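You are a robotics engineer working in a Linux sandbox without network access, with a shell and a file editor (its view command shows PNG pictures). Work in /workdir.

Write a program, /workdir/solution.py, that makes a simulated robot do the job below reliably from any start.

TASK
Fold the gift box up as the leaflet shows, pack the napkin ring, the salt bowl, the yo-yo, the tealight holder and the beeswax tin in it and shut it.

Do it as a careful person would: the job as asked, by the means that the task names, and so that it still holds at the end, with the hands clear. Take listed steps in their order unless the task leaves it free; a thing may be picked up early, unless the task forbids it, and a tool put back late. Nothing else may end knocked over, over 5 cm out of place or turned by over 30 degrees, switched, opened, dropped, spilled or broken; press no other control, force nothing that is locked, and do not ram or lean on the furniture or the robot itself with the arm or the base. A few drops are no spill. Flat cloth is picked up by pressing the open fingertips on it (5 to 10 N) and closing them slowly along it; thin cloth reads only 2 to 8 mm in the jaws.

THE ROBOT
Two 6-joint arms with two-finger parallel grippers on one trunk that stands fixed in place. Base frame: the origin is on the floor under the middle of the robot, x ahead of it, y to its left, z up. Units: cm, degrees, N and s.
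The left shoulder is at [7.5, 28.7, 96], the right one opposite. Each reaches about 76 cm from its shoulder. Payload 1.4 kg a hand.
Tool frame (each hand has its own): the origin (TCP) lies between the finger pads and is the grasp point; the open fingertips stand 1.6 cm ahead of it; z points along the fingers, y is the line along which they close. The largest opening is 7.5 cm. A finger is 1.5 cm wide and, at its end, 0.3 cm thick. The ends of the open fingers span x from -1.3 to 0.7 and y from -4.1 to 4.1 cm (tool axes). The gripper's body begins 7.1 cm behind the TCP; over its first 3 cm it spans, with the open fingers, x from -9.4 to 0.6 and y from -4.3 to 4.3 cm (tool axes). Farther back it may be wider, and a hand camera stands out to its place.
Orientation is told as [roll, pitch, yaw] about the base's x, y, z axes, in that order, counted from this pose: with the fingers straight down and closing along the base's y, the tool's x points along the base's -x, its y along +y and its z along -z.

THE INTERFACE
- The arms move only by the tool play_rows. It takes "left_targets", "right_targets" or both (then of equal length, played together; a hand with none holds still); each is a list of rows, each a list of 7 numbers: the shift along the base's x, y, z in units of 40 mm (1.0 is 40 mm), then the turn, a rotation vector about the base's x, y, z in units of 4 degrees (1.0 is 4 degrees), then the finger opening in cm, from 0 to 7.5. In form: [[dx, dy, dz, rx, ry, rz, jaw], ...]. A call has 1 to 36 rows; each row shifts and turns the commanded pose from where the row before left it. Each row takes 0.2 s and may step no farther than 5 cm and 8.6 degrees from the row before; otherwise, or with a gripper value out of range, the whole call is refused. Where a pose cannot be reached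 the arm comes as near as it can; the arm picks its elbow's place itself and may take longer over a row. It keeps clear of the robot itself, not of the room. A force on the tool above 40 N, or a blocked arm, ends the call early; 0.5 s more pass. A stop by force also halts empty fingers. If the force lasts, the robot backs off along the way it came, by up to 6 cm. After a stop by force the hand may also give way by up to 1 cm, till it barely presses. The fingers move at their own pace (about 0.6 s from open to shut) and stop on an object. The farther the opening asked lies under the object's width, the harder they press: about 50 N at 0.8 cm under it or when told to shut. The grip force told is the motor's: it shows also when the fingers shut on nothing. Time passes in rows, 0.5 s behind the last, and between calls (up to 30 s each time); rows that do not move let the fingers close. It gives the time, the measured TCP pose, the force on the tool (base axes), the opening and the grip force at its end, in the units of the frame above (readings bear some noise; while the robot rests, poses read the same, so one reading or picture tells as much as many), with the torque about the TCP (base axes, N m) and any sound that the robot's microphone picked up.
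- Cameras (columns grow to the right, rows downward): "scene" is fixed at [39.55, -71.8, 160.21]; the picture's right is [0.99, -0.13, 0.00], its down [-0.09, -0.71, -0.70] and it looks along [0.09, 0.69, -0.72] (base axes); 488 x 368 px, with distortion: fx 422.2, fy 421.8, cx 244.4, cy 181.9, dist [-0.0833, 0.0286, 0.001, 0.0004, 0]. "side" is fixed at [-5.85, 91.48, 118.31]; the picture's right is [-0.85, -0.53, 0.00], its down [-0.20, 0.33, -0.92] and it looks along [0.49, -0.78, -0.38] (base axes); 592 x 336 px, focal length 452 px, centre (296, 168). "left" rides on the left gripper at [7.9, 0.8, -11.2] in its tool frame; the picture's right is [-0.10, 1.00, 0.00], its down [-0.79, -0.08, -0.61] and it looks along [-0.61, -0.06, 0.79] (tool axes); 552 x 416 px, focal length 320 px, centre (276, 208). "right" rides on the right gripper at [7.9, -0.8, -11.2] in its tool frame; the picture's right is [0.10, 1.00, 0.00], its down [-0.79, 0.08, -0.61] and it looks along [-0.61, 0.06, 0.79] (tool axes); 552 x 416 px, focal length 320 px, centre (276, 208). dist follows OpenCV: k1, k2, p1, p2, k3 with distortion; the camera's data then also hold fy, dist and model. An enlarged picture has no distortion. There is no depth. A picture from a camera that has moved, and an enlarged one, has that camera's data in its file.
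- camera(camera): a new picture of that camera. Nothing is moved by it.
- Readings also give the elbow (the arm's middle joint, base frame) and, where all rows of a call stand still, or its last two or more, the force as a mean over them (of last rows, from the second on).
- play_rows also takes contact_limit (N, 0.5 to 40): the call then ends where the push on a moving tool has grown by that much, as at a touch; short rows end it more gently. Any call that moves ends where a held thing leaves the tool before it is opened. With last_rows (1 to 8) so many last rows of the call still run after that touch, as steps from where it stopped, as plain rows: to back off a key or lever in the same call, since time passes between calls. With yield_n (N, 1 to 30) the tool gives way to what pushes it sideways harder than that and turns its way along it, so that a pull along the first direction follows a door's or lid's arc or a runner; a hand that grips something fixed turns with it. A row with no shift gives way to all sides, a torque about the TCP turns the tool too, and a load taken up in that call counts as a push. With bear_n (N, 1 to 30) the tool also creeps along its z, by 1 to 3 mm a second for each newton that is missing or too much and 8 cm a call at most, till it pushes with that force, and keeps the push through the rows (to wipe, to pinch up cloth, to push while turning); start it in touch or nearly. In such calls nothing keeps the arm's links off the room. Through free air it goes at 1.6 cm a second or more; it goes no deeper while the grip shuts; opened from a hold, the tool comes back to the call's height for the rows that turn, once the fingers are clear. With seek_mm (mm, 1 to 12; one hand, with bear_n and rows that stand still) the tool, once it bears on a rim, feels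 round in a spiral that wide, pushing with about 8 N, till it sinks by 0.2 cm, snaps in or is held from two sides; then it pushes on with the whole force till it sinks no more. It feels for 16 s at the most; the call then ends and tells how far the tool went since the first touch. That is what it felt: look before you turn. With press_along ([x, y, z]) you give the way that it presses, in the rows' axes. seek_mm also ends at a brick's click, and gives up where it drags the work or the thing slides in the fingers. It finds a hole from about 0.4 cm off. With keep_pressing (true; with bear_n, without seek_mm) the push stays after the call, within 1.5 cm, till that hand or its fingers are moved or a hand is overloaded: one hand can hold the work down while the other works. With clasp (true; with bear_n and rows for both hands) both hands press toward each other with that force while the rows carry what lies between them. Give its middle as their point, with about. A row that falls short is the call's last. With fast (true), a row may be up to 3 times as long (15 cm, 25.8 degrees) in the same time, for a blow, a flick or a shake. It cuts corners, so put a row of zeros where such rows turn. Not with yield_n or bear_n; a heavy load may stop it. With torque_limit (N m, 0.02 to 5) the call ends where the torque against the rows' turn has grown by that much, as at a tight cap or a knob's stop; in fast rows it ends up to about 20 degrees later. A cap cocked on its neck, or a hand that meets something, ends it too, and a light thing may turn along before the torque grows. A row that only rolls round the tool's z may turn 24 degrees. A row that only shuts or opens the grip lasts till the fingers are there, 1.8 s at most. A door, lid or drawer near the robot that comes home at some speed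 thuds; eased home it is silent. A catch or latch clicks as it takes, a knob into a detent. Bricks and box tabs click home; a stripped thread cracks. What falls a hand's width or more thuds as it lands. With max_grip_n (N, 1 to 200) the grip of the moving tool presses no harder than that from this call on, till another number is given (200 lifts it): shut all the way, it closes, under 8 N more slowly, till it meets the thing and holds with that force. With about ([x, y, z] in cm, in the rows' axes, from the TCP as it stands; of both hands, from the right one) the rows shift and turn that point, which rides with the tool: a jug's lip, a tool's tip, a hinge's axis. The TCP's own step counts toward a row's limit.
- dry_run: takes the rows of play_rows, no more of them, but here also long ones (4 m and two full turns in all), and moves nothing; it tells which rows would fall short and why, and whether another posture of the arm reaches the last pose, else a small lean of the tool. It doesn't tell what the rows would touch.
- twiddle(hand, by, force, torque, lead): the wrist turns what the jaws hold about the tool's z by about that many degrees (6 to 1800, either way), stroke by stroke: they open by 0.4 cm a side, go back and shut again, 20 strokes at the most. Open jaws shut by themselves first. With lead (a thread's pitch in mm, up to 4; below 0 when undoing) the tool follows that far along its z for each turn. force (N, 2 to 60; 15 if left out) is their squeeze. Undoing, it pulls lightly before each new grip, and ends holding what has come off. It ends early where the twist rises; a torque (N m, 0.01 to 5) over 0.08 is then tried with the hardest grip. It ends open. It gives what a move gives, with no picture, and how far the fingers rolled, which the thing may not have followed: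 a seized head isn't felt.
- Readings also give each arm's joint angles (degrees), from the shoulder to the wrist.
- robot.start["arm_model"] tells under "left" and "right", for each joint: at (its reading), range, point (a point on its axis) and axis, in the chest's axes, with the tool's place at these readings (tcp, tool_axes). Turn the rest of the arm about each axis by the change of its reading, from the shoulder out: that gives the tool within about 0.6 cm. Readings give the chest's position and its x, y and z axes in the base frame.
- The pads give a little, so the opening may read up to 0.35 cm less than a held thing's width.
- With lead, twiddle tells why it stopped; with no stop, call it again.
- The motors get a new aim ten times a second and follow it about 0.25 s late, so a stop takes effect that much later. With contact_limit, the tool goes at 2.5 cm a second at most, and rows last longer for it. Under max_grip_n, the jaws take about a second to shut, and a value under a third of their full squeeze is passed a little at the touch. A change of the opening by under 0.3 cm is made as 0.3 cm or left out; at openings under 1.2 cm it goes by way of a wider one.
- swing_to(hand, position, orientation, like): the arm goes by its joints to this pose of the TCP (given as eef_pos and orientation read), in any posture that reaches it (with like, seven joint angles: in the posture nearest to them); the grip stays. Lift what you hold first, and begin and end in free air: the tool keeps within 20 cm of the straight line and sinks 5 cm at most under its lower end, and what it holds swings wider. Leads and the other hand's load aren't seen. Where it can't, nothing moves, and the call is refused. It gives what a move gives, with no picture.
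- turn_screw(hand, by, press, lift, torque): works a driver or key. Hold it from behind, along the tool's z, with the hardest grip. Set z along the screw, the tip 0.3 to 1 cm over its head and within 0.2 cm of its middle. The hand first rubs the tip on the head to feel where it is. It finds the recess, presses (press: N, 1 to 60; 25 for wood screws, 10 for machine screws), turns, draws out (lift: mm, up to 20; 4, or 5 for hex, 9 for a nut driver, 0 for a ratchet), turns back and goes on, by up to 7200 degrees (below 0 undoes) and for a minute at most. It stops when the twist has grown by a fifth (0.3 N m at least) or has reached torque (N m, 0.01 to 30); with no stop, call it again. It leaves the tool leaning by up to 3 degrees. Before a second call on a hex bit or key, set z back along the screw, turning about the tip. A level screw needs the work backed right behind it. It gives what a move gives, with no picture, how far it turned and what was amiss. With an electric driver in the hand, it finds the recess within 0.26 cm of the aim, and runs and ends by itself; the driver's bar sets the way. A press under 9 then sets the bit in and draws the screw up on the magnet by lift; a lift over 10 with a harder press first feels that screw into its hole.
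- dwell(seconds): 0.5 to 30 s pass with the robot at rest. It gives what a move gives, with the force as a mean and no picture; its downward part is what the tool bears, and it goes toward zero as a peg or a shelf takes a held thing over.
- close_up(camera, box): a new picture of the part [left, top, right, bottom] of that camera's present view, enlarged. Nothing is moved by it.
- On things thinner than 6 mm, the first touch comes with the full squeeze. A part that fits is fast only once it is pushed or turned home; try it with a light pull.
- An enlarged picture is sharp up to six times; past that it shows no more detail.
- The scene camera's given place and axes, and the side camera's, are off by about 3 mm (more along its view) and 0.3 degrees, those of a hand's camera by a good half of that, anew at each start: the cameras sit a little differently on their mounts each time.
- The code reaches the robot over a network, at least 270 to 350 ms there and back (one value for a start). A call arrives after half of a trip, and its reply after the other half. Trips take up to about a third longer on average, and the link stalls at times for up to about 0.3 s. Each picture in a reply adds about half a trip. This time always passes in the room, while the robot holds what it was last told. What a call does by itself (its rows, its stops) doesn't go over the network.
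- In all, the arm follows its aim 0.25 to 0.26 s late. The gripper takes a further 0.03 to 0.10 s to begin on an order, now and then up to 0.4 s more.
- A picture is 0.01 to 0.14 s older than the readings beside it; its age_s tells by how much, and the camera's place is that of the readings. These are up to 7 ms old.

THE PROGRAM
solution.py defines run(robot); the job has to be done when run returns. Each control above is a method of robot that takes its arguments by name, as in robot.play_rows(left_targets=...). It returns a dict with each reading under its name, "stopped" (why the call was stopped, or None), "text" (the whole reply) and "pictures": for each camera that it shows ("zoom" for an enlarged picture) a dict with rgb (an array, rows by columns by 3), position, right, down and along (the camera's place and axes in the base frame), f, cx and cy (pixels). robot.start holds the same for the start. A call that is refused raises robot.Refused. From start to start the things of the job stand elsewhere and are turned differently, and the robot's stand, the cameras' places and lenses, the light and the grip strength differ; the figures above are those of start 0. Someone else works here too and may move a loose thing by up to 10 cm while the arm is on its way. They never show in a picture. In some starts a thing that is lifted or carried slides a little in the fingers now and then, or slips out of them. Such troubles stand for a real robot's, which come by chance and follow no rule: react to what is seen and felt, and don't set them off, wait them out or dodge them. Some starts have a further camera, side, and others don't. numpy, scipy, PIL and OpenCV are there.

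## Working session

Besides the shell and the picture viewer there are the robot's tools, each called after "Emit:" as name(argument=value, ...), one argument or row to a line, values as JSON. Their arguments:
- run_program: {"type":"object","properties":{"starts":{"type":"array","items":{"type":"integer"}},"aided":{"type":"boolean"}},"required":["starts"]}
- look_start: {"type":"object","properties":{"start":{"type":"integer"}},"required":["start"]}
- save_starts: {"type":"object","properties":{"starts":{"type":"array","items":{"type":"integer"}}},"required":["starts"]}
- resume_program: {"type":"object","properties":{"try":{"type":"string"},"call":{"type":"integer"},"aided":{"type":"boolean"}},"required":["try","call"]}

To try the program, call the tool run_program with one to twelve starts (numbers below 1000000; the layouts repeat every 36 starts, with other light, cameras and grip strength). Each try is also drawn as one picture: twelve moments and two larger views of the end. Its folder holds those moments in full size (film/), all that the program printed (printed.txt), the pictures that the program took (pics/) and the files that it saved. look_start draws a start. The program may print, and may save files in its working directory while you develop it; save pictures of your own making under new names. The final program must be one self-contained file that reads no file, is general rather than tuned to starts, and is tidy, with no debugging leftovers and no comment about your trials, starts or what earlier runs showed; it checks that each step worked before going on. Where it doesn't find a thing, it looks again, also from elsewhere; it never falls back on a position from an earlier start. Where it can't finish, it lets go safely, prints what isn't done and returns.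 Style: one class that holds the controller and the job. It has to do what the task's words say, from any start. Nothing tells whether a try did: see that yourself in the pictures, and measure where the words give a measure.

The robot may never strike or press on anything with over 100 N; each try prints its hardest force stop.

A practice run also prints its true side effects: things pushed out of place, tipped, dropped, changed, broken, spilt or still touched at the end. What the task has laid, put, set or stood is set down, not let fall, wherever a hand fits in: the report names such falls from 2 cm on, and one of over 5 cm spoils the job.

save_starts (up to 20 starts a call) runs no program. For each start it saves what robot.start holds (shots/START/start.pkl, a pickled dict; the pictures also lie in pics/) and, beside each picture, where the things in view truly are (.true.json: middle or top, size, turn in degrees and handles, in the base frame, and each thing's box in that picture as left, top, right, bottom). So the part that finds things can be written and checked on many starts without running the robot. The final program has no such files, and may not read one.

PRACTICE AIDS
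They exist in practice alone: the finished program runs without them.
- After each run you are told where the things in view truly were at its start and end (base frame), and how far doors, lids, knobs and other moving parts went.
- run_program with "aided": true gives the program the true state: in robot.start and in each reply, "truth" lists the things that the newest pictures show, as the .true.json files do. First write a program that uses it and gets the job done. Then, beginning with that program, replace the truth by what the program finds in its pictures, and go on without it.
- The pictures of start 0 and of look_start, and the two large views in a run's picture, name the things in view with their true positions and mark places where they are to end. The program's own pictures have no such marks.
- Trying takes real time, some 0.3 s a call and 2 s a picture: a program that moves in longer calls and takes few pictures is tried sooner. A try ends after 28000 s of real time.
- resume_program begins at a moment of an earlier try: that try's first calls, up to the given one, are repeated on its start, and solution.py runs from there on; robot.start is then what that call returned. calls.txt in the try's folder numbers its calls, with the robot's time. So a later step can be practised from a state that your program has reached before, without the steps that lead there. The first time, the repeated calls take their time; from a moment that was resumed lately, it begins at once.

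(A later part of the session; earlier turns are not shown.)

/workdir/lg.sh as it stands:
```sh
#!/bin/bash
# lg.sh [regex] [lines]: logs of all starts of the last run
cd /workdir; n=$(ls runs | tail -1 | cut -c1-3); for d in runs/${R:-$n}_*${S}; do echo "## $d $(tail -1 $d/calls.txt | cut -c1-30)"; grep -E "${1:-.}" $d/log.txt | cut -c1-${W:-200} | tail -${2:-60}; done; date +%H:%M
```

```bash
cd /workdir && W=340 ./lg.sh . 90
```

```text
## runs/080_start34 280 917.3 s play_rows
 look 181 l 0.95 (36.1,7.6,0) err-0.1,-0.2,-0.2 RS=77/75
slide_box ?/90w0.3F3
 look 192 l 0.86 (36.2,7.7,0) err-0.1,-0.2,-0.2 LS=84/83
crease_side -1 ?w6.9F1
 look 203 l 0.96 (36.0,7.7,-0) err-0.1,-0.1,-0.1 RS=84/82
crease_side 1 138w3.9F12 82w3.9F2
== crease call 203 t 596 cpu 2
 look 216 r 0.93 (36.0,7.6,0) err-0.2,-0.3,0.1 
fold_ear -1 -1 136/84w0.0F1 80/84w0.0F1
 look 229 l 0.94 (35.9,7.6,-0) err-0.2,-0.2,-0.2 
fold_ear -1 1 137/84w0.0F1 80/84w0.0F2
 look 242 r 0.92 (35.7,7.6,-0) err-0.3,-0.2,0.1 
fold_ear 1 -1 138/84w0.0F2 81/84w0.0F2
 look 255 l 0.99 (35.7,7.7,-0) err-0.2,-0.2,-0.2 
fold_ear 1 1 138/84w0.0F1 80/84w0.0F3
== ears call 255 t 829 cpu 5
 look 276 r 0.64!RS 0.74 (35.9,7.7,-1) err-0.3,-0.2,-0.6 FW=54/51
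roll_front 0/-0/-0w0.0F1 0/-0/-0w0.2F2 1/-0/-0w0.0F1 22/11/10w0.2F17 91/8/6w5.0F6 91/64/20w6.0F9 90/97/54w3.2F6 89/96/64w2.5F1 89/76/94w1.7F3 90/71/109w0.9F1 90/71/110w0.8F3 52/52/60w4.0F1 51/52/60w3.2F1
seat_front 51/52/60w7.5F2 56/52/69w7.5F22 56/52/69w7.5F21 51/52/60w7.5F4
Error RuntimeError("the front wall's tabs have not clicked home") [('front', 1560), ('g', 1538), ('seat_front', 1441)]
15:17
```

```bash
cd /workdir && wc -l src/* && cat src/1_geometry.py src/2_pictures.py
```

```text
  361 src/1_geometry.py
  213 src/2_pictures.py
  295 src/3_control.py
  239 src/4_seeing.py
  125 src/5_gifts.py
  230 src/6_tray.py
 1463 total
"""Folds the gift box up from its flat blank, packs the five gifts in it and shuts it.

Lengths are in cm, angles in degrees, forces in N; poses are 4 x 4 matrices. The box frame lies
under the middle of the box's floor, with y toward the lid and z up.
"""
import contextlib
import itertools
import re
from types import SimpleNamespace

import cv2
import numpy as np
from scipy import ndimage
from scipy.optimize import least_squares, linear_sum_assignment
from scipy.spatial import cKDTree
from scipy.spatial.transform import Rotation


# ---------------------------------------------------------------------------------- geometry

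def sin(deg):
    return np.sin(np.radians(deg))


def cos(deg):
    return np.cos(np.radians(deg))


def atan2(y, x):
    return np.degrees(np.arctan2(y, x))


def norm(v):
    return np.linalg.norm(v, axis=-1)


def unit(v):
    return np.asarray(v, float) / (norm(v)[..., None] + 1e-12)


def spin(axis, deg):
    """Rotation about coordinate axis 0, 1 or 2; deg may be an array."""
    i, j = (axis + 1) % 3, (axis + 2) % 3
    R = np.zeros(np.shape(deg) + (3, 3))
    R[..., axis, axis] = 1
    R[..., i, i] = R[..., j, j] = cos(deg)
    R[..., j, i] = sin(deg)
    R[..., i, j] = -R[..., j, i]
    return R


def rx(deg):
    return spin(0, deg)


def ry(deg):
    return spin(1, deg)


def rz(deg):
    return spin(2, deg)


def from_vector(deg):
    return Rotation.from_rotvec(np.radians(deg)).as_matrix()


def to_vector(R):
    return np.degrees(Rotation.from_matrix(R).as_rotvec())


def pose(R=np.eye(3), p=(0, 0, 0)):
    M = np.zeros(np.broadcast_shapes(np.shape(R)[:-2], np.shape(p)[:-1]) + (4, 4))
    M[..., :3, :3], M[..., :3, 3], M[..., 3, 3] = R, p, 1
    return M


def inv(M):
    return np.linalg.inv(M)


def apply(M, points):
    return (M[..., :3, :3] @ np.asarray(points, float)[..., None])[..., 0] + M[..., :3, 3]


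def nudge(x):
    """The pose given by a shift and a rotation vector."""
    return pose(from_vector(x[3:6]), x[:3])


def offset(M):
    """The shift and the rotation vector of a pose."""
    return np.concatenate([M[..., :3, 3], to_vector(M[..., :3, :3])], -1)


def yaw_of(M):
    return atan2(M[1, 0], M[0, 0])


def axes(z, y):
    """The rotation with this z axis and a y axis as near as can be to the given one."""
    z = unit(z)
    x = unit(np.cross(y, z))
    return np.stack([x, np.cross(z, x), z], -1)


def pointing(azimuth, dip, roll):
    """Fingers toward the azimuth and dip below level; at roll 0 the hand's camera is on top."""
    return rz(azimuth) @ ry(dip) @ rx(roll) @ axes((1, 0, 0), (0, -1, 0))


def upright(flip, roll=0, pitch=0):
    """Fingers down and closing along x, then pitched about x and rolled about y."""
    return ry(roll) @ rx(pitch) @ axes((0, 0, -1), (flip, 0, 0))


def facing(hand, roll=0):
    """Fingers closing along x and slanting toward the other hand, so that both fit side by side."""
    return upright(SIGN[hand], roll, -30 * SIGN[hand])


def segment_gap(a, b, c, d):
    """Distance between the segments ab and cd."""
    u, v, w = b - a, d - c, a - c
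    uu, uv, vv, uw, vw = ((p * q).sum(-1) for p, q in ((u, u), (u, v), (v, v), (u, w), (v, w)))
    s = np.clip((uv * vw - vv * uw) / (uu * vv - uv * uv + 1e-9), 0, 1)
    t = np.clip((uv * s + vw) / (vv + 1e-9), 0, 1)
    s = np.clip((uv * t - uw) / (uu + 1e-9), 0, 1)
    return norm(w + s[..., None] * u - t[..., None] * v)


# ---------------------------------------------------------------------------------- the arms

HANDS = ('left', 'right')
OTHER = {'left': 'right', 'right': 'left'}
SIGN = {'left': 1, 'right': -1}
SHOULDER = {hand: np.array((5.99, 30 * g, 96)) for hand, g in SIGN.items()}
TABLE = 74.0
TIP = 1.35                                   # where the fingertips touch, ahead of the TCP
FINGERS_DOWN = np.diag([-1.0, 1, -1])
LOWEST = np.array([-148, -88, 22, -88, 2, -118.0])
HIGHEST = np.array([173, 118, 175, 88, 178, 118.0])
STIFFNESS = np.array([80, 80, 80, 10, 10, 10.0])                 # N m per radian
FRICTION_LAG = np.array([0.17, 0.36, 0.27, 0.21, 0.24, 0.24])    # how far each joint trails
MOUNT = {hand: pose(axes((-0.61, -0.06 * g, 0.791), (-0.787, -0.077 * g, -0.612)),
                    (7.9, 0.8 * g, -11.25)) for hand, g in SIGN.items()}
# Calibration of one arm: 6 joint offsets, 4 sags under gravity, shoulder pose, camera mount.
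USUAL_ERROR = np.r_[np.zeros(6), 0.06, 0.05, 0.45, 1.0, 0, 0, -0.2, 0, -1.3, 0, np.zeros(6)]
ERROR_SPREAD = np.r_[0.6, 1, 1, 2.5, 1.5, 3, 0.04, 0.1, 0.3, 0.4, 1, 0.5, 0.5, 0.2, 0.6, 0.2,
                     0.17, 0.17, 0.22, 0.17, 0.17, 0.17]
# Capsules round an arm: link, the two ends, radius. The last four are the fingers' edges.
CAPSULES = [(1, (0, 0, 0), (0, 0.4, 28.2), 7.4), (2, (0, 0, 6.6), (25.9, 0, 7.5), 3.7),
            (3, (-1, 0, 2), (7.3, 0, 7), 3.2), (3, (0.9, -1.1, 0.5), (0.9, 1.1, 0.5), 4.0),
            (6, (-4.5, 0, -16.8), (-4.5, 0, -13), 2.6), (6, (-1.2, 0, -13.8), (9.5, 0, -11.2), 0.6),
            (6, (-0.5, -4.8, -9), (-0.5, 4.8, -9), 0.5), (6, (-9, -4.6, -8.6), (-9, 4.6, -8.6), 0.3)]
CAPSULES += [(6, (0, 0, 1), (x, 2.3 * g, -5.8), 0.2) for g in (1, -1) for x in (0.6, -9)]
BASE_PLATE = np.array([list(itertools.product((x, x + 5), (y, y + 6), (79, 87)))
                       for x in (2, 7, 12) for y in range(-42, 42, 6)])
CAPSULE_LINK, CAPSULE_A, CAPSULE_B, RADIUS = map(np.array, zip(*CAPSULES))


def links(hand, q):
    """Poses of the six links and of the tool at the joint angles q."""
    g = SIGN[hand]
    q = np.moveaxis(np.asarray(q, float), -1, 0)
    chain = [pose(rz(-g * q[0]), SHOULDER[hand])]
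    for R, p in ((ry(q[1]), (2, 0, 0)), (ry(q[2] - 90), (0, 0, 26.4)), (ry(q[3]), (24.5, 0, 6)),
                 (rz(g * (q[4] - 90)), (7.4, 0, 0)), (rx(-g * q[5]), (0, 0, 0)),
                 (ry(90), (16.62, 0, -4.4))):
        chain.append(chain[-1] @ pose(R, p))
    return np.stack(chain, -3)


def tool(hand, q):
    return links(hand, q)[..., 6, :, :]


def joint_axes(hand, chain):
    g = SIGN[hand]
    local = np.array([(0, 0, -g), (0, 1, 0), (0, 1, 0), (0, 1, 0), (0, 0, g), (-g, 0, 0)], float)
    return (chain[..., :6, :3, :3] @ local[..., None])[..., 0]


def joints(hand, M):
    """Joint angles for a tool pose, and their least margin to a limit (below 0: out of reach)."""
    g = SIGN[hand]
    upper, fore = 26.4, np.hypot(24.5, 6)
    x, y, z = np.moveaxis(apply(M, (-4.4, 0, -16.62)) - SHOULDER[hand], -1, 0)
    turn = atan2(y, x)
    R = rz(-turn) @ M[..., :3, :3] @ ry(-90)
    swing = np.degrees(np.arcsin(np.clip(R[..., 1, 0], -1, 1)))
    dip = (atan2(-R[..., 2, 0], R[..., 0, 0]) + 90) % 360 - 90
    R = rz(-swing) @ ry(-dip) @ R
    out, up = np.hypot(x, y) - 2 - 7.4 * cos(dip), z + 7.4 * sin(dip)
    reach = np.hypot(out, up)
    bend = np.degrees(np.arccos(np.clip((reach**2 - upper**2 - fore**2) / (2 * upper * fore), -1, 1)))
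    lift = atan2(out, up) - atan2(fore * sin(bend), upper + fore * cos(bend))
    elbow = bend + atan2(6, 24.5)
    q = np.stack([-g * turn, lift, elbow, dip - lift - elbow + 90, 90 + g * swing,
                  -g * atan2(R[..., 2, 1], R[..., 1, 1])], -1)
    beyond = np.maximum(reach - upper - fore, 0)
    return q, np.minimum(q - LOWEST, HIGHEST - q).min(-1) - 8 * beyond


def bearing(hand, q, at, push):
    """The angles to command for the soft joints to stay at q while the point at pushes."""
    chain = links(hand, q)
    levers = np.cross(joint_axes(hand, chain), at[..., None, :] - chain[..., :6, :3, 3]) / 100
    return q + np.degrees((levers @ push[..., None])[..., 0] / STIFFNESS)


def true_tool(hand, q, error):
    """Where the tool really is when the motors read q, given the arm's calibration."""
    chain = links(hand, q)
    weights = np.array([1.3, 0.85, 0.5, 0.4, 0.8]) * 0.0981
    middles = apply(chain[..., 1:6, :, :], [(0, 0, 13), (12, 0, 5), (6, 0, 5), (0, 0, 0), (6, 0, 0)])
    turn = joint_axes(hand, chain)
    bent = q + error[:6]
    for j in range(1, 5):
        lever = ((middles - chain[..., j, None, :3, 3]) * weights[:, None])[..., j - 1:, :].sum(-2)
        bent[..., j] += error[5 + j] * np.cross(lever, turn[..., j, :])[..., 2]
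    return pose(p=SHOULDER[hand]) @ nudge(error[10:16]) @ pose(p=-SHOULDER[hand]) @ tool(hand, bent)


def true_camera(hand, q, error):
    return true_tool(hand, q, error) @ MOUNT[hand] @ nudge(error[16:])


def capsules(hand, q, width):
    """The two ends of each of the arm's capsules."""
    chain = links(hand, q)[..., CAPSULE_LINK, :, :]
    spread = np.outer([0] * 8 + [1, 1, -1, -1], (0, width / 2, 0))
    return apply(chain, CAPSULE_A + spread), apply(chain, CAPSULE_B + spread)


def body_gap(hand, a, b):
    """Clearance of an arm's capsules from the base plate, the mast, its pedestal and upper arm."""
    points = np.linspace(a[..., 2:, :], b[..., 2:, :], 9)
    beyond = np.stack([points[..., 0] - 16.3, abs(points[..., 2] - 82.85) - 3.45], -1)
    plate = (norm(np.maximum(beyond, 0)) + np.minimum(beyond.max(-1), 0)).min(0) - RADIUS[2:]
    mast = segment_gap(a, b, np.array((1.8, 0, 86)), np.array((1.8, 0, 150))) - RADIUS - 2
    pedestal = segment_gap(a, b, SHOULDER[hand] - (0, 0, 10), SHOULDER[hand]) - RADIUS - 5.7
    upper = segment_gap(a, b, a[..., :1, :], b[..., :1, :]) - RADIUS - 4.8
    return np.concatenate([plate, mast[..., 1:], pedestal[..., 2:], upper[..., 3:]], -1).min(-1)


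def hand_gap(hand, M, width, points):
    """Clearance of the fingers, the gripper's body and its camera from a cloud of points."""
    local = (points - M[..., None, :3, 3]) @ M[..., :3, :3]
    x, y, z = np.moveaxis(local, -1, 0)
    back, out = TIP - z, abs(y) - width / 2
    finger = np.max([-out, 0.96 * (out - 0.3 - 0.27 * back), x - 0.6,
                     -0.77 * (x + 0.6 + 0.84 * back), -back, back - 8.7], 0)
    body = np.max([x - 0.6, -9.4 - x, abs(y) - 5.3, z + 7.1, -10.2 - z], 0)
    camera = norm(local - MOUNT[hand][:3, 3]) - 2
    return np.min([finger, body, camera], 0).min(-1)


# ----------------------------------------------------------------------------------- the box

THICKNESS = 0.3
WALL = 4.88
FLANK = {-1: 'left', 1: 'right'}
END = {-1: 'front', 1: 'back'}


def cut_panels():
    """For each panel: its parent, its hinge (a point, the axis, the way it folds), its outline."""
    def mirrored(*half):
        return list(half) + [(-x, y) for x, y in half[::-1]]

    panels = {
        'floor': (None, None, mirrored((9.15, -9.65), (9.15, 9.65))),
        'front': ('floor', (0, -9.65, 0, -1), mirrored((9.25, -14.57), (9.25, -9.65))),
        'top': ('front', (0, -14.57, 0, -1), mirrored((8.86, -15.24), (8.86, -14.57))),
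        'inner': ('top', (0, -15.24, 0, -1), mirrored((8.58, -19.83), (8.86, -15.24))),
        'back': ('floor', (0, 9.65, 0, 1), mirrored((9.14, 9.65), (9.14, 14.55))),
        'lid': ('back', (0, 14.55, 0, 1), mirrored((8.74, 14.55), (8.74, 32.9))),
        'flap': ('lid', (0, 32.9, 0, 1), mirrored((8.22, 32.9), (7.04, 36.97)))}
    for g, flank in FLANK.items():
        for name, parent, hinge, outline in (
                ('side', 'floor', (9.15 * g, 0, 1, -g),
                 [(9.15, -9.33), (14.03, -9.33), (14.03, 9.33), (9.15, 9.33)]),
                ('front ear', f'{flank} side', (0, -9.33, 0, -1),
                 [(9.46, -9.33), (9.46, -15.21), (12.83, -15.21), (13.84, -13.19), (13.84, -9.33)]),
                ('back ear', f'{flank} side', (0, 9.33, 0, 1),
                 [(13.84, 9.33), (13.84, 13.02), (12.84, 15.04), (9.45, 15.04), (9.45, 9.33)]),
                ('wing', 'lid', (8.7 * g, 0, 1, -g),
                 [(8.74, 15.18), (9.97, 15.64), (11.19, 16.83), (12.79, 19.66), (12.79, 30.66),
                  (8.74, 32.24)]),
                ('tab', 'inner', (0, 0, 0, 1),
                 [(3.3, -19.83), (3.5, -20.12), (6.5, -20.12), (6.7, -19.83)])):
            panels[f'{flank} {name}'] = (parent, hinge, [(g * x, y) for x, y in outline])
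    return panels


def sample_panels():
    """Rows of (panel, x, y, ...) for the panels' corners, their edges (with direction), their faces."""
    corners, edges, faces = [], [], []
    for k, (_, _, outline) in enumerate(PANELS.values()):
        outline = np.array(outline, np.float32)
        corners += [(k, x, y, z) for x, y in outline for z in (0, THICKNESS)]
        for a, b in zip(outline, np.roll(outline, -1, 0)):
            count = int(norm(b - a) / 0.45)
            edges += [(k, *(a + (i + 0.5) / count * (b - a)), 0, *unit(b - a), 0) for i in range(count)]
        spans = [np.linspace(lo, hi, int((hi - lo) / 1.5) + 2)
                 for lo, hi in zip(outline.min(0), outline.max(0))]
        faces += [(k, x, y, THICKNESS / 2) for x, y in itertools.product(*spans)
                  if cv2.pointPolygonTest(outline, (float(x), float(y)), True) > -0.5]
    return [(np.array(rows)[:, 0].astype(int), np.array(rows)[:, 1:]) for rows in (corners, edges, faces)]


PANELS = cut_panels()
TRAY = {name: 90 for name in PANELS if name.endswith(('side', 'ear', 'front', 'top', 'inner'))}
INDEX = {name: k for k, name in enumerate(PANELS)}
(CORNER_PANEL, CORNERS), (EDGE_PANEL, EDGES), (FACE_PANEL, FACES) = sample_panels()


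def panel_poses(folds):
    """For each panel, the pose that takes it from the flat blank to its folded place."""
    poses = [np.eye(4)]
    for name, (parent, (x, y, axis, way), _) in list(PANELS.items())[1:]:
        R, pivot = spin(axis, way * folds.get(name, 0)), np.array((x, y, THICKNESS / 2))
        poses.append(poses[INDEX[parent]] @ pose(R, pivot - R @ pivot))
    return np.array(poses)


def on_table(x, y, yaw=0):
    return pose(rz(yaw), (x, y, TABLE))


def box_points(box, folds):
    return apply(box @ panel_poses(folds)[FACE_PANEL], FACES)


# --------------------------------------------------------------------------------- the gifts

def turned(*profile):
    return np.array([(r * cos(a), r * sin(a), z) for r, z in profile for a in range(0, 360, 20)])


# For each gift, in the order of packing: its width, the hull of what shows against the table, its
# looks and how much they vary. Looks are the logs of red over green, of green over blue and of
# green, all taken against the table's colour, and the area covered.
GIFTS = {
    'napkin ring': dict(width=4.5, hull=turned((2.1, 0), (2.3, 1.2), (2.1, 2.4)),
                        looks=(0.38, 0.35, -0.13, 23), vary=(0.09, 0.08, 0.2, 9)),
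    'tealight holder': dict(width=5.4, square=True,
                            hull=np.array(list(itertools.product((-2.7, 2.7), (-2.7, 2.7), (0, 2.4)))),
                            looks=(0.04, 0.13, 0.55, 41), vary=(0.05, 0.1, 0.18, 6)),
    'salt bowl': dict(width=5.25, hull=turned((1.9, 0), (2.55, 1.2), (2.65, 2.3)),
                      looks=(0.2, 0.4, 0.1, 33), vary=(0.05, 0.08, 0.2, 6)),
    'yo-yo': dict(width=5.2, hull=turned((2.1, 0), (2.6, 0.4), (2.6, 2), (2.1, 2.4)),
                  looks=(0.65, 0.18, -0.08, 31), vary=(0.14, 0.08, 0.2, 7)),
    'beeswax tin': dict(width=5.0, hull=turned((2.45, 2)),
                        looks=(0.03, 0.45, 0.7, 21), vary=(0.07, 0.33, 0.25, 5))}


def unlikeness(looks, name):
    """Under about 3 where a thing of these looks may be this gift."""
    return norm((looks - GIFTS[name]['looks']) / GIFTS[name]['vary'])

# ---------------------------------------------------------------------------------- pictures
# A view is a dict: rgb, the camera's pose and lens, clear (pixels that no arm hides) and card
# (how card-like each pixel is, 0 to 1).

CELL = 0.5                                   # the table is mapped on a grid of this pitch
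GRID = np.stack(np.meshgrid(np.arange(0, 95, CELL), np.arange(-65, 95, CELL), indexing='ij'), -1)
HAND_LENS = dict(rgb=np.zeros((416, 552)), f=320, centre=(276, 208))


def pixels(view, points):
    """Where points, given in the camera's own axes, lie in its picture."""
    return points[..., :2] / np.maximum(points[..., 2:], 1) * view['f'] + view['centre']


def sample(image, uv):
    return cv2.remap(image, uv.astype(np.float32), None, cv2.INTER_LINEAR)


def from_above(view, image, height=0.0):
    """An image laid onto the grid at this height over the table, and which cells it shows."""
    points = apply(inv(view['pose']), np.insert(GRID, 2, TABLE + height, -1))
    uv = pixels(view, points)
    shown = (sample(view['clear'], uv) > 0.99) & (points[..., 2] > 1)
    return sample(image.astype(np.float32), uv), shown


def draw(view, solids):
    """The silhouette of convex solids, each given by its corners in the camera's axes."""
    mask = np.zeros(view['rgb'].shape[:2], np.uint8)
    for corners in solids:
        hull = cv2.convexHull(np.round(pixels(view, corners) * 16).astype(np.int32))
        cv2.fillConvexPoly(mask, hull, 1, cv2.LINE_8, 4)
    return mask


def draw_box(view, poses):
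    corners = apply((inv(view['pose']) @ poses)[CORNER_PANEL], CORNERS)
    return draw(view, [corners[CORNER_PANEL == k] for k in range(len(PANELS))])


def grown(mask, radius):
    disc = cv2.getStructuringElement(cv2.MORPH_ELLIPSE, (2 * radius + 1,) * 2)
    return cv2.dilate(mask.astype(np.uint8), disc) > 0


def climb(score, x, steps, scales):
    """Pattern search: step each parameter up and down, ever more finely, while the score grows."""
    best = score(x)
    for scale in scales:
        better = True
        while better:
            better = False
            for i, way in itertools.product(np.flatnonzero(steps), (1, -1)):
                trial = x.copy()
                trial[i] += way * scale * steps[i]
                value = score(trial)
                if value > best:
                    best, x, better = value, trial, True
    return x


def match_outline(view, poses, reach):
    """Looks across the model's outline for the card's true edge, up to reach pixels away.

    Gives the edge points for which one was found (panel, place on the panel, normal in the picture,
    place found in the picture) and the panels of all that were looked for.
    """
    to_camera = (inv(view['pose']) @ poses)[EDGE_PANEL]
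    low, high = EDGES[:, :3], EDGES[:, :3] + (0, 0, THICKNESS)
    uv_low, uv_high, ahead = (pixels(view, apply(to_camera, p))
                              for p in (low, high, low + 0.01 * EDGES[:, 3:]))
    normal = unit(ahead - uv_low) @ ((0, 1), (-1, 0))
    normal = np.vstack([normal, -normal])
    both = np.tile(np.arange(len(EDGES)), 2)
    upper = ((uv_high - uv_low)[both] * normal).sum(1, keepdims=True) > 0
    local, uv = np.where(upper, high[both], low[both]), np.where(upper, uv_high[both], uv_low[both])

    def across(image, steps):
        return sample(image, uv[:, None] + np.asarray(steps)[:, None] * normal[:, None])

    covered = across(draw_box(view, poses).astype(np.float32), (-3, 2, 4, 7))
    outer = ((covered[:, 0] > 0.5) & (covered[:, 1:].max(1) < 0.3)
             & (across(view['clear'], (-reach - 2, 0, reach + 2)).min(1) > 0.99))
    steps = np.arange(-reach - 2.5, reach + 2.6, 0.5)
    colour, card = across(view['rgb'], steps), across(view['card'], steps)
    slope = norm(colour[:, 2:-6] - colour[:, 6:-2])
    fall, steps = card[:, :-8] - card[:, 8:], steps[4:-4]
    k = 1 + np.argmax((slope * fall * (1 - 0.4 * abs(steps) / reach))[:, 1:-1], 1)
    rows = np.arange(len(k))
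    a, b, c = (slope[rows, k + i] for i in (-1, 0, 1))
    shift = steps[k] + 0.5 * np.clip(0.5 * (a - c) / np.minimum(a - 2 * b + c, -1e-6), -1, 1)
    found = outer & (fall[rows, k] > 0.3)
    panels = EDGE_PANEL[both]
    return [v[found] for v in (panels, local, normal, uv + shift[:, None] * normal)], panels[outer]


def fit_box(views, box, folds, spread, free=()):
    """Fits the box's pose and the free folds to the card seen in the views.

    spread tells how far the pose may be off (shifts and turns); free maps a fold to its possible
    range. Gives the pose and its weights, the folds, the share of the outline that fits, and the
    panels whose outline doesn't.
    """
    free = dict(free)
    x = np.r_[np.zeros(6), [folds.get(name, 0) for name in free]]
    spread = np.r_[spread, np.full(len(free), 30)]
    weights = [(view['card'] - 0.5) * view['clear'] for view in views]
    start = x.copy()

    def model(x):
        return box @ nudge(x) @ panel_poses({**folds, **dict(zip(free, x[6:]))})

    def cover(x):
        poses = model(x)
        inside = sum(w[draw_box(view, poses) > 0].sum() for view, w in zip(views, weights))
        return inside - 10 * np.sum(((x - start) / spread) ** 2)

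    def misfit(x):
        poses, gaps = model(x), []
        for view, (panel, local, normal, uv) in zip(views, matches):
            points = apply((inv(view['pose']) @ poses)[panel], local)
            gaps.append(((pixels(view, points) - uv) * normal).sum(1))
        return np.r_[np.concatenate(gaps), (x - start) / spread * reach]

    steps = np.r_[1, 1, 0, 0, 0, 2.5, np.full(len(free), 5)]
    x = climb(cover, x, steps * (np.arange(len(x)) < 6), (2, 1, 0.5))
    for i, (least, most) in enumerate(free.values(), 6):
        x = max((np.r_[x[:i], a, x[i + 1:]] for a in np.arange(least, most + 1, 5)), key=cover)
    x = climb(cover, x, steps, (1, 0.5, 0.25))
    for reach in (10, 6, 3, 2):
        matches, sought = zip(*(match_outline(view, model(x), reach) for view in views))
        result = least_squares(misfit, x, loss='cauchy', f_scale=reach / 4, x_scale='jac', max_nfev=15)
        x = result.x
    fitting = np.concatenate([match[0] for match in matches])[abs(result.fun[:-len(x)]) < 1.2]
    fitting, sought = (np.bincount(v, minlength=len(PANELS)) for v in (fitting, np.concatenate(sought)))
    return SimpleNamespace(
        box=box @ nudge(x), folds=dict(zip(free, x[6:])), share=fitting.sum() / max(sought.sum(), 60),
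        weight=np.linalg.cholesky((result.jac.T @ result.jac)[:6, :6] / max(fitting.sum(), 100)).T,
        amiss=[name for name, k in INDEX.items() if k and sought[k] > 3 * fitting[k] + 9])


def table_and_card(view):
    """The colours of the table and of the card, from a view that shows both."""
    colours, shown = from_above(view, view['rgb'])
    colours = colours[shown & (abs(GRID - (42, 12)) < (13, 43)).all(-1)]
    if len(colours) < 500:
        return None
    table = np.median(colours[colours[:, 0] <= np.percentile(colours[:, 0], 30)], 0)
    warmth = colours[:, 0] - colours[:, 2] * table[0] / table[2]
    card = np.median(colours[warmth >= np.percentile(warmth, 90)], 0)
    for _ in range(3):
        darker = norm(colours - table) < norm(colours - card)
        if darker.all() or not darker.any():
            return None
        table, card = np.median(colours[darker], 0), np.median(colours[~darker], 0)
    return (table, card) if card[0] - card[2] * table[0] / table[2] > 15 else None


def search_box(views, folds):
    """The place and turn on the table at which the box's plan best matches the card in the views."""
    plans = [from_above(view, view['card'] - 0.5, THICKNESS) for view in views]
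    evidence = sum(card * shown for card, shown in plans) / np.maximum(sum(s for _, s in plans), 1)
    evidence = np.pad(cv2.blur(evidence.astype(np.float32), (3, 3))[::2, ::2], 42)
    corners, found = apply(panel_poses(folds)[CORNER_PANEL], CORNERS), []
    for yaw in range(-180, 180, 3):
        cells = np.round(((corners @ rz(yaw).T)[:, 1::-1] / (2 * CELL) + 42) * 16).astype(np.int32)
        plan = np.zeros((85, 85), np.uint8)
        for k in range(len(PANELS)):
            cv2.fillConvexPoly(plan, cv2.convexHull(cells[CORNER_PANEL == k]), 1, cv2.LINE_8, 4)
        pattern = (2.0 * plan - grown(plan, 4)).astype(np.float32)
        _, score, _, (j, i) = cv2.minMaxLoc(cv2.matchTemplate(evidence, pattern, cv2.TM_CCORR))
        found.append((score, *GRID[2 * i, 2 * j], yaw))
    return on_table(*max(found)[1:])


def not_table(view):
    """For each pixel, 0 to 1: how surely it is warmer or brighter than the table."""
    brightness = (view['rgb'][..., 0] - view['table'][0]) / (view['tan'][0] - view['table'][0])
    return np.maximum(view['card'], np.clip(4 * brightness - 2.1, 0, 1))


def spot_things(view, ignored):
    """The places and looks of gift-sized things that stand on the table, outside ignored pixels."""
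    things, shown = from_above(view, not_table(view) * ~ignored, 1.4)
    colours = from_above(view, view['rgb'], 1.4)[0]
    things = (things > 0.5) & shown
    green = np.diff(np.log((colours + 1) / view['table']), 2)[..., 0] < -0.2
    gaps = ndimage.label(~things)[0]
    depth = CELL * ndimage.distance_transform_edt(things | (np.bincount(gaps.ravel())[gaps] < 50))
    depth = ndimage.gaussian_filter(depth, 0.8) * (abs(GRID - (46, 5)) < (32, 60)).all(-1)
    found = []
    for i, j in np.argwhere((depth == ndimage.maximum_filter(depth, 11)) & (abs(depth - 2.4) < 1)):
        away = norm(GRID - GRID[i, j])
        around = (abs(away - 5) < 0.7) & shown
        if shown[away < 3.6].all() and around.any() and (things | green)[around].mean() < 0.35:
            colour = np.log(colours[things & (away < 2.6)].mean(0) / view['table'])
            area = np.sum(things & (away < 4.2)) * CELL**2
            found.append((GRID[i, j], np.r_[-np.diff(colour), colour[1], area]))
    return found


def fit_gift(view, ignored, name, near):
    """The pose of a gift that stands near this place, from its silhouette."""
    weight = (not_table(view) - 0.5) * view['clear'] * ~ignored

    def cover(x):
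        return weight[draw(view, [apply(inv(view['pose']) @ on_table(*x), GIFTS[name]['hull'])]) > 0].sum()

    square = 'square' in GIFTS[name]
    x = max((np.r_[near, yaw] for yaw in range(0, 90, 10 if square else 90)), key=cover)
    return on_table(*climb(cover, x, np.array((1, 1, 12 * square)), (0.5, 0.2, 0.07)))
```

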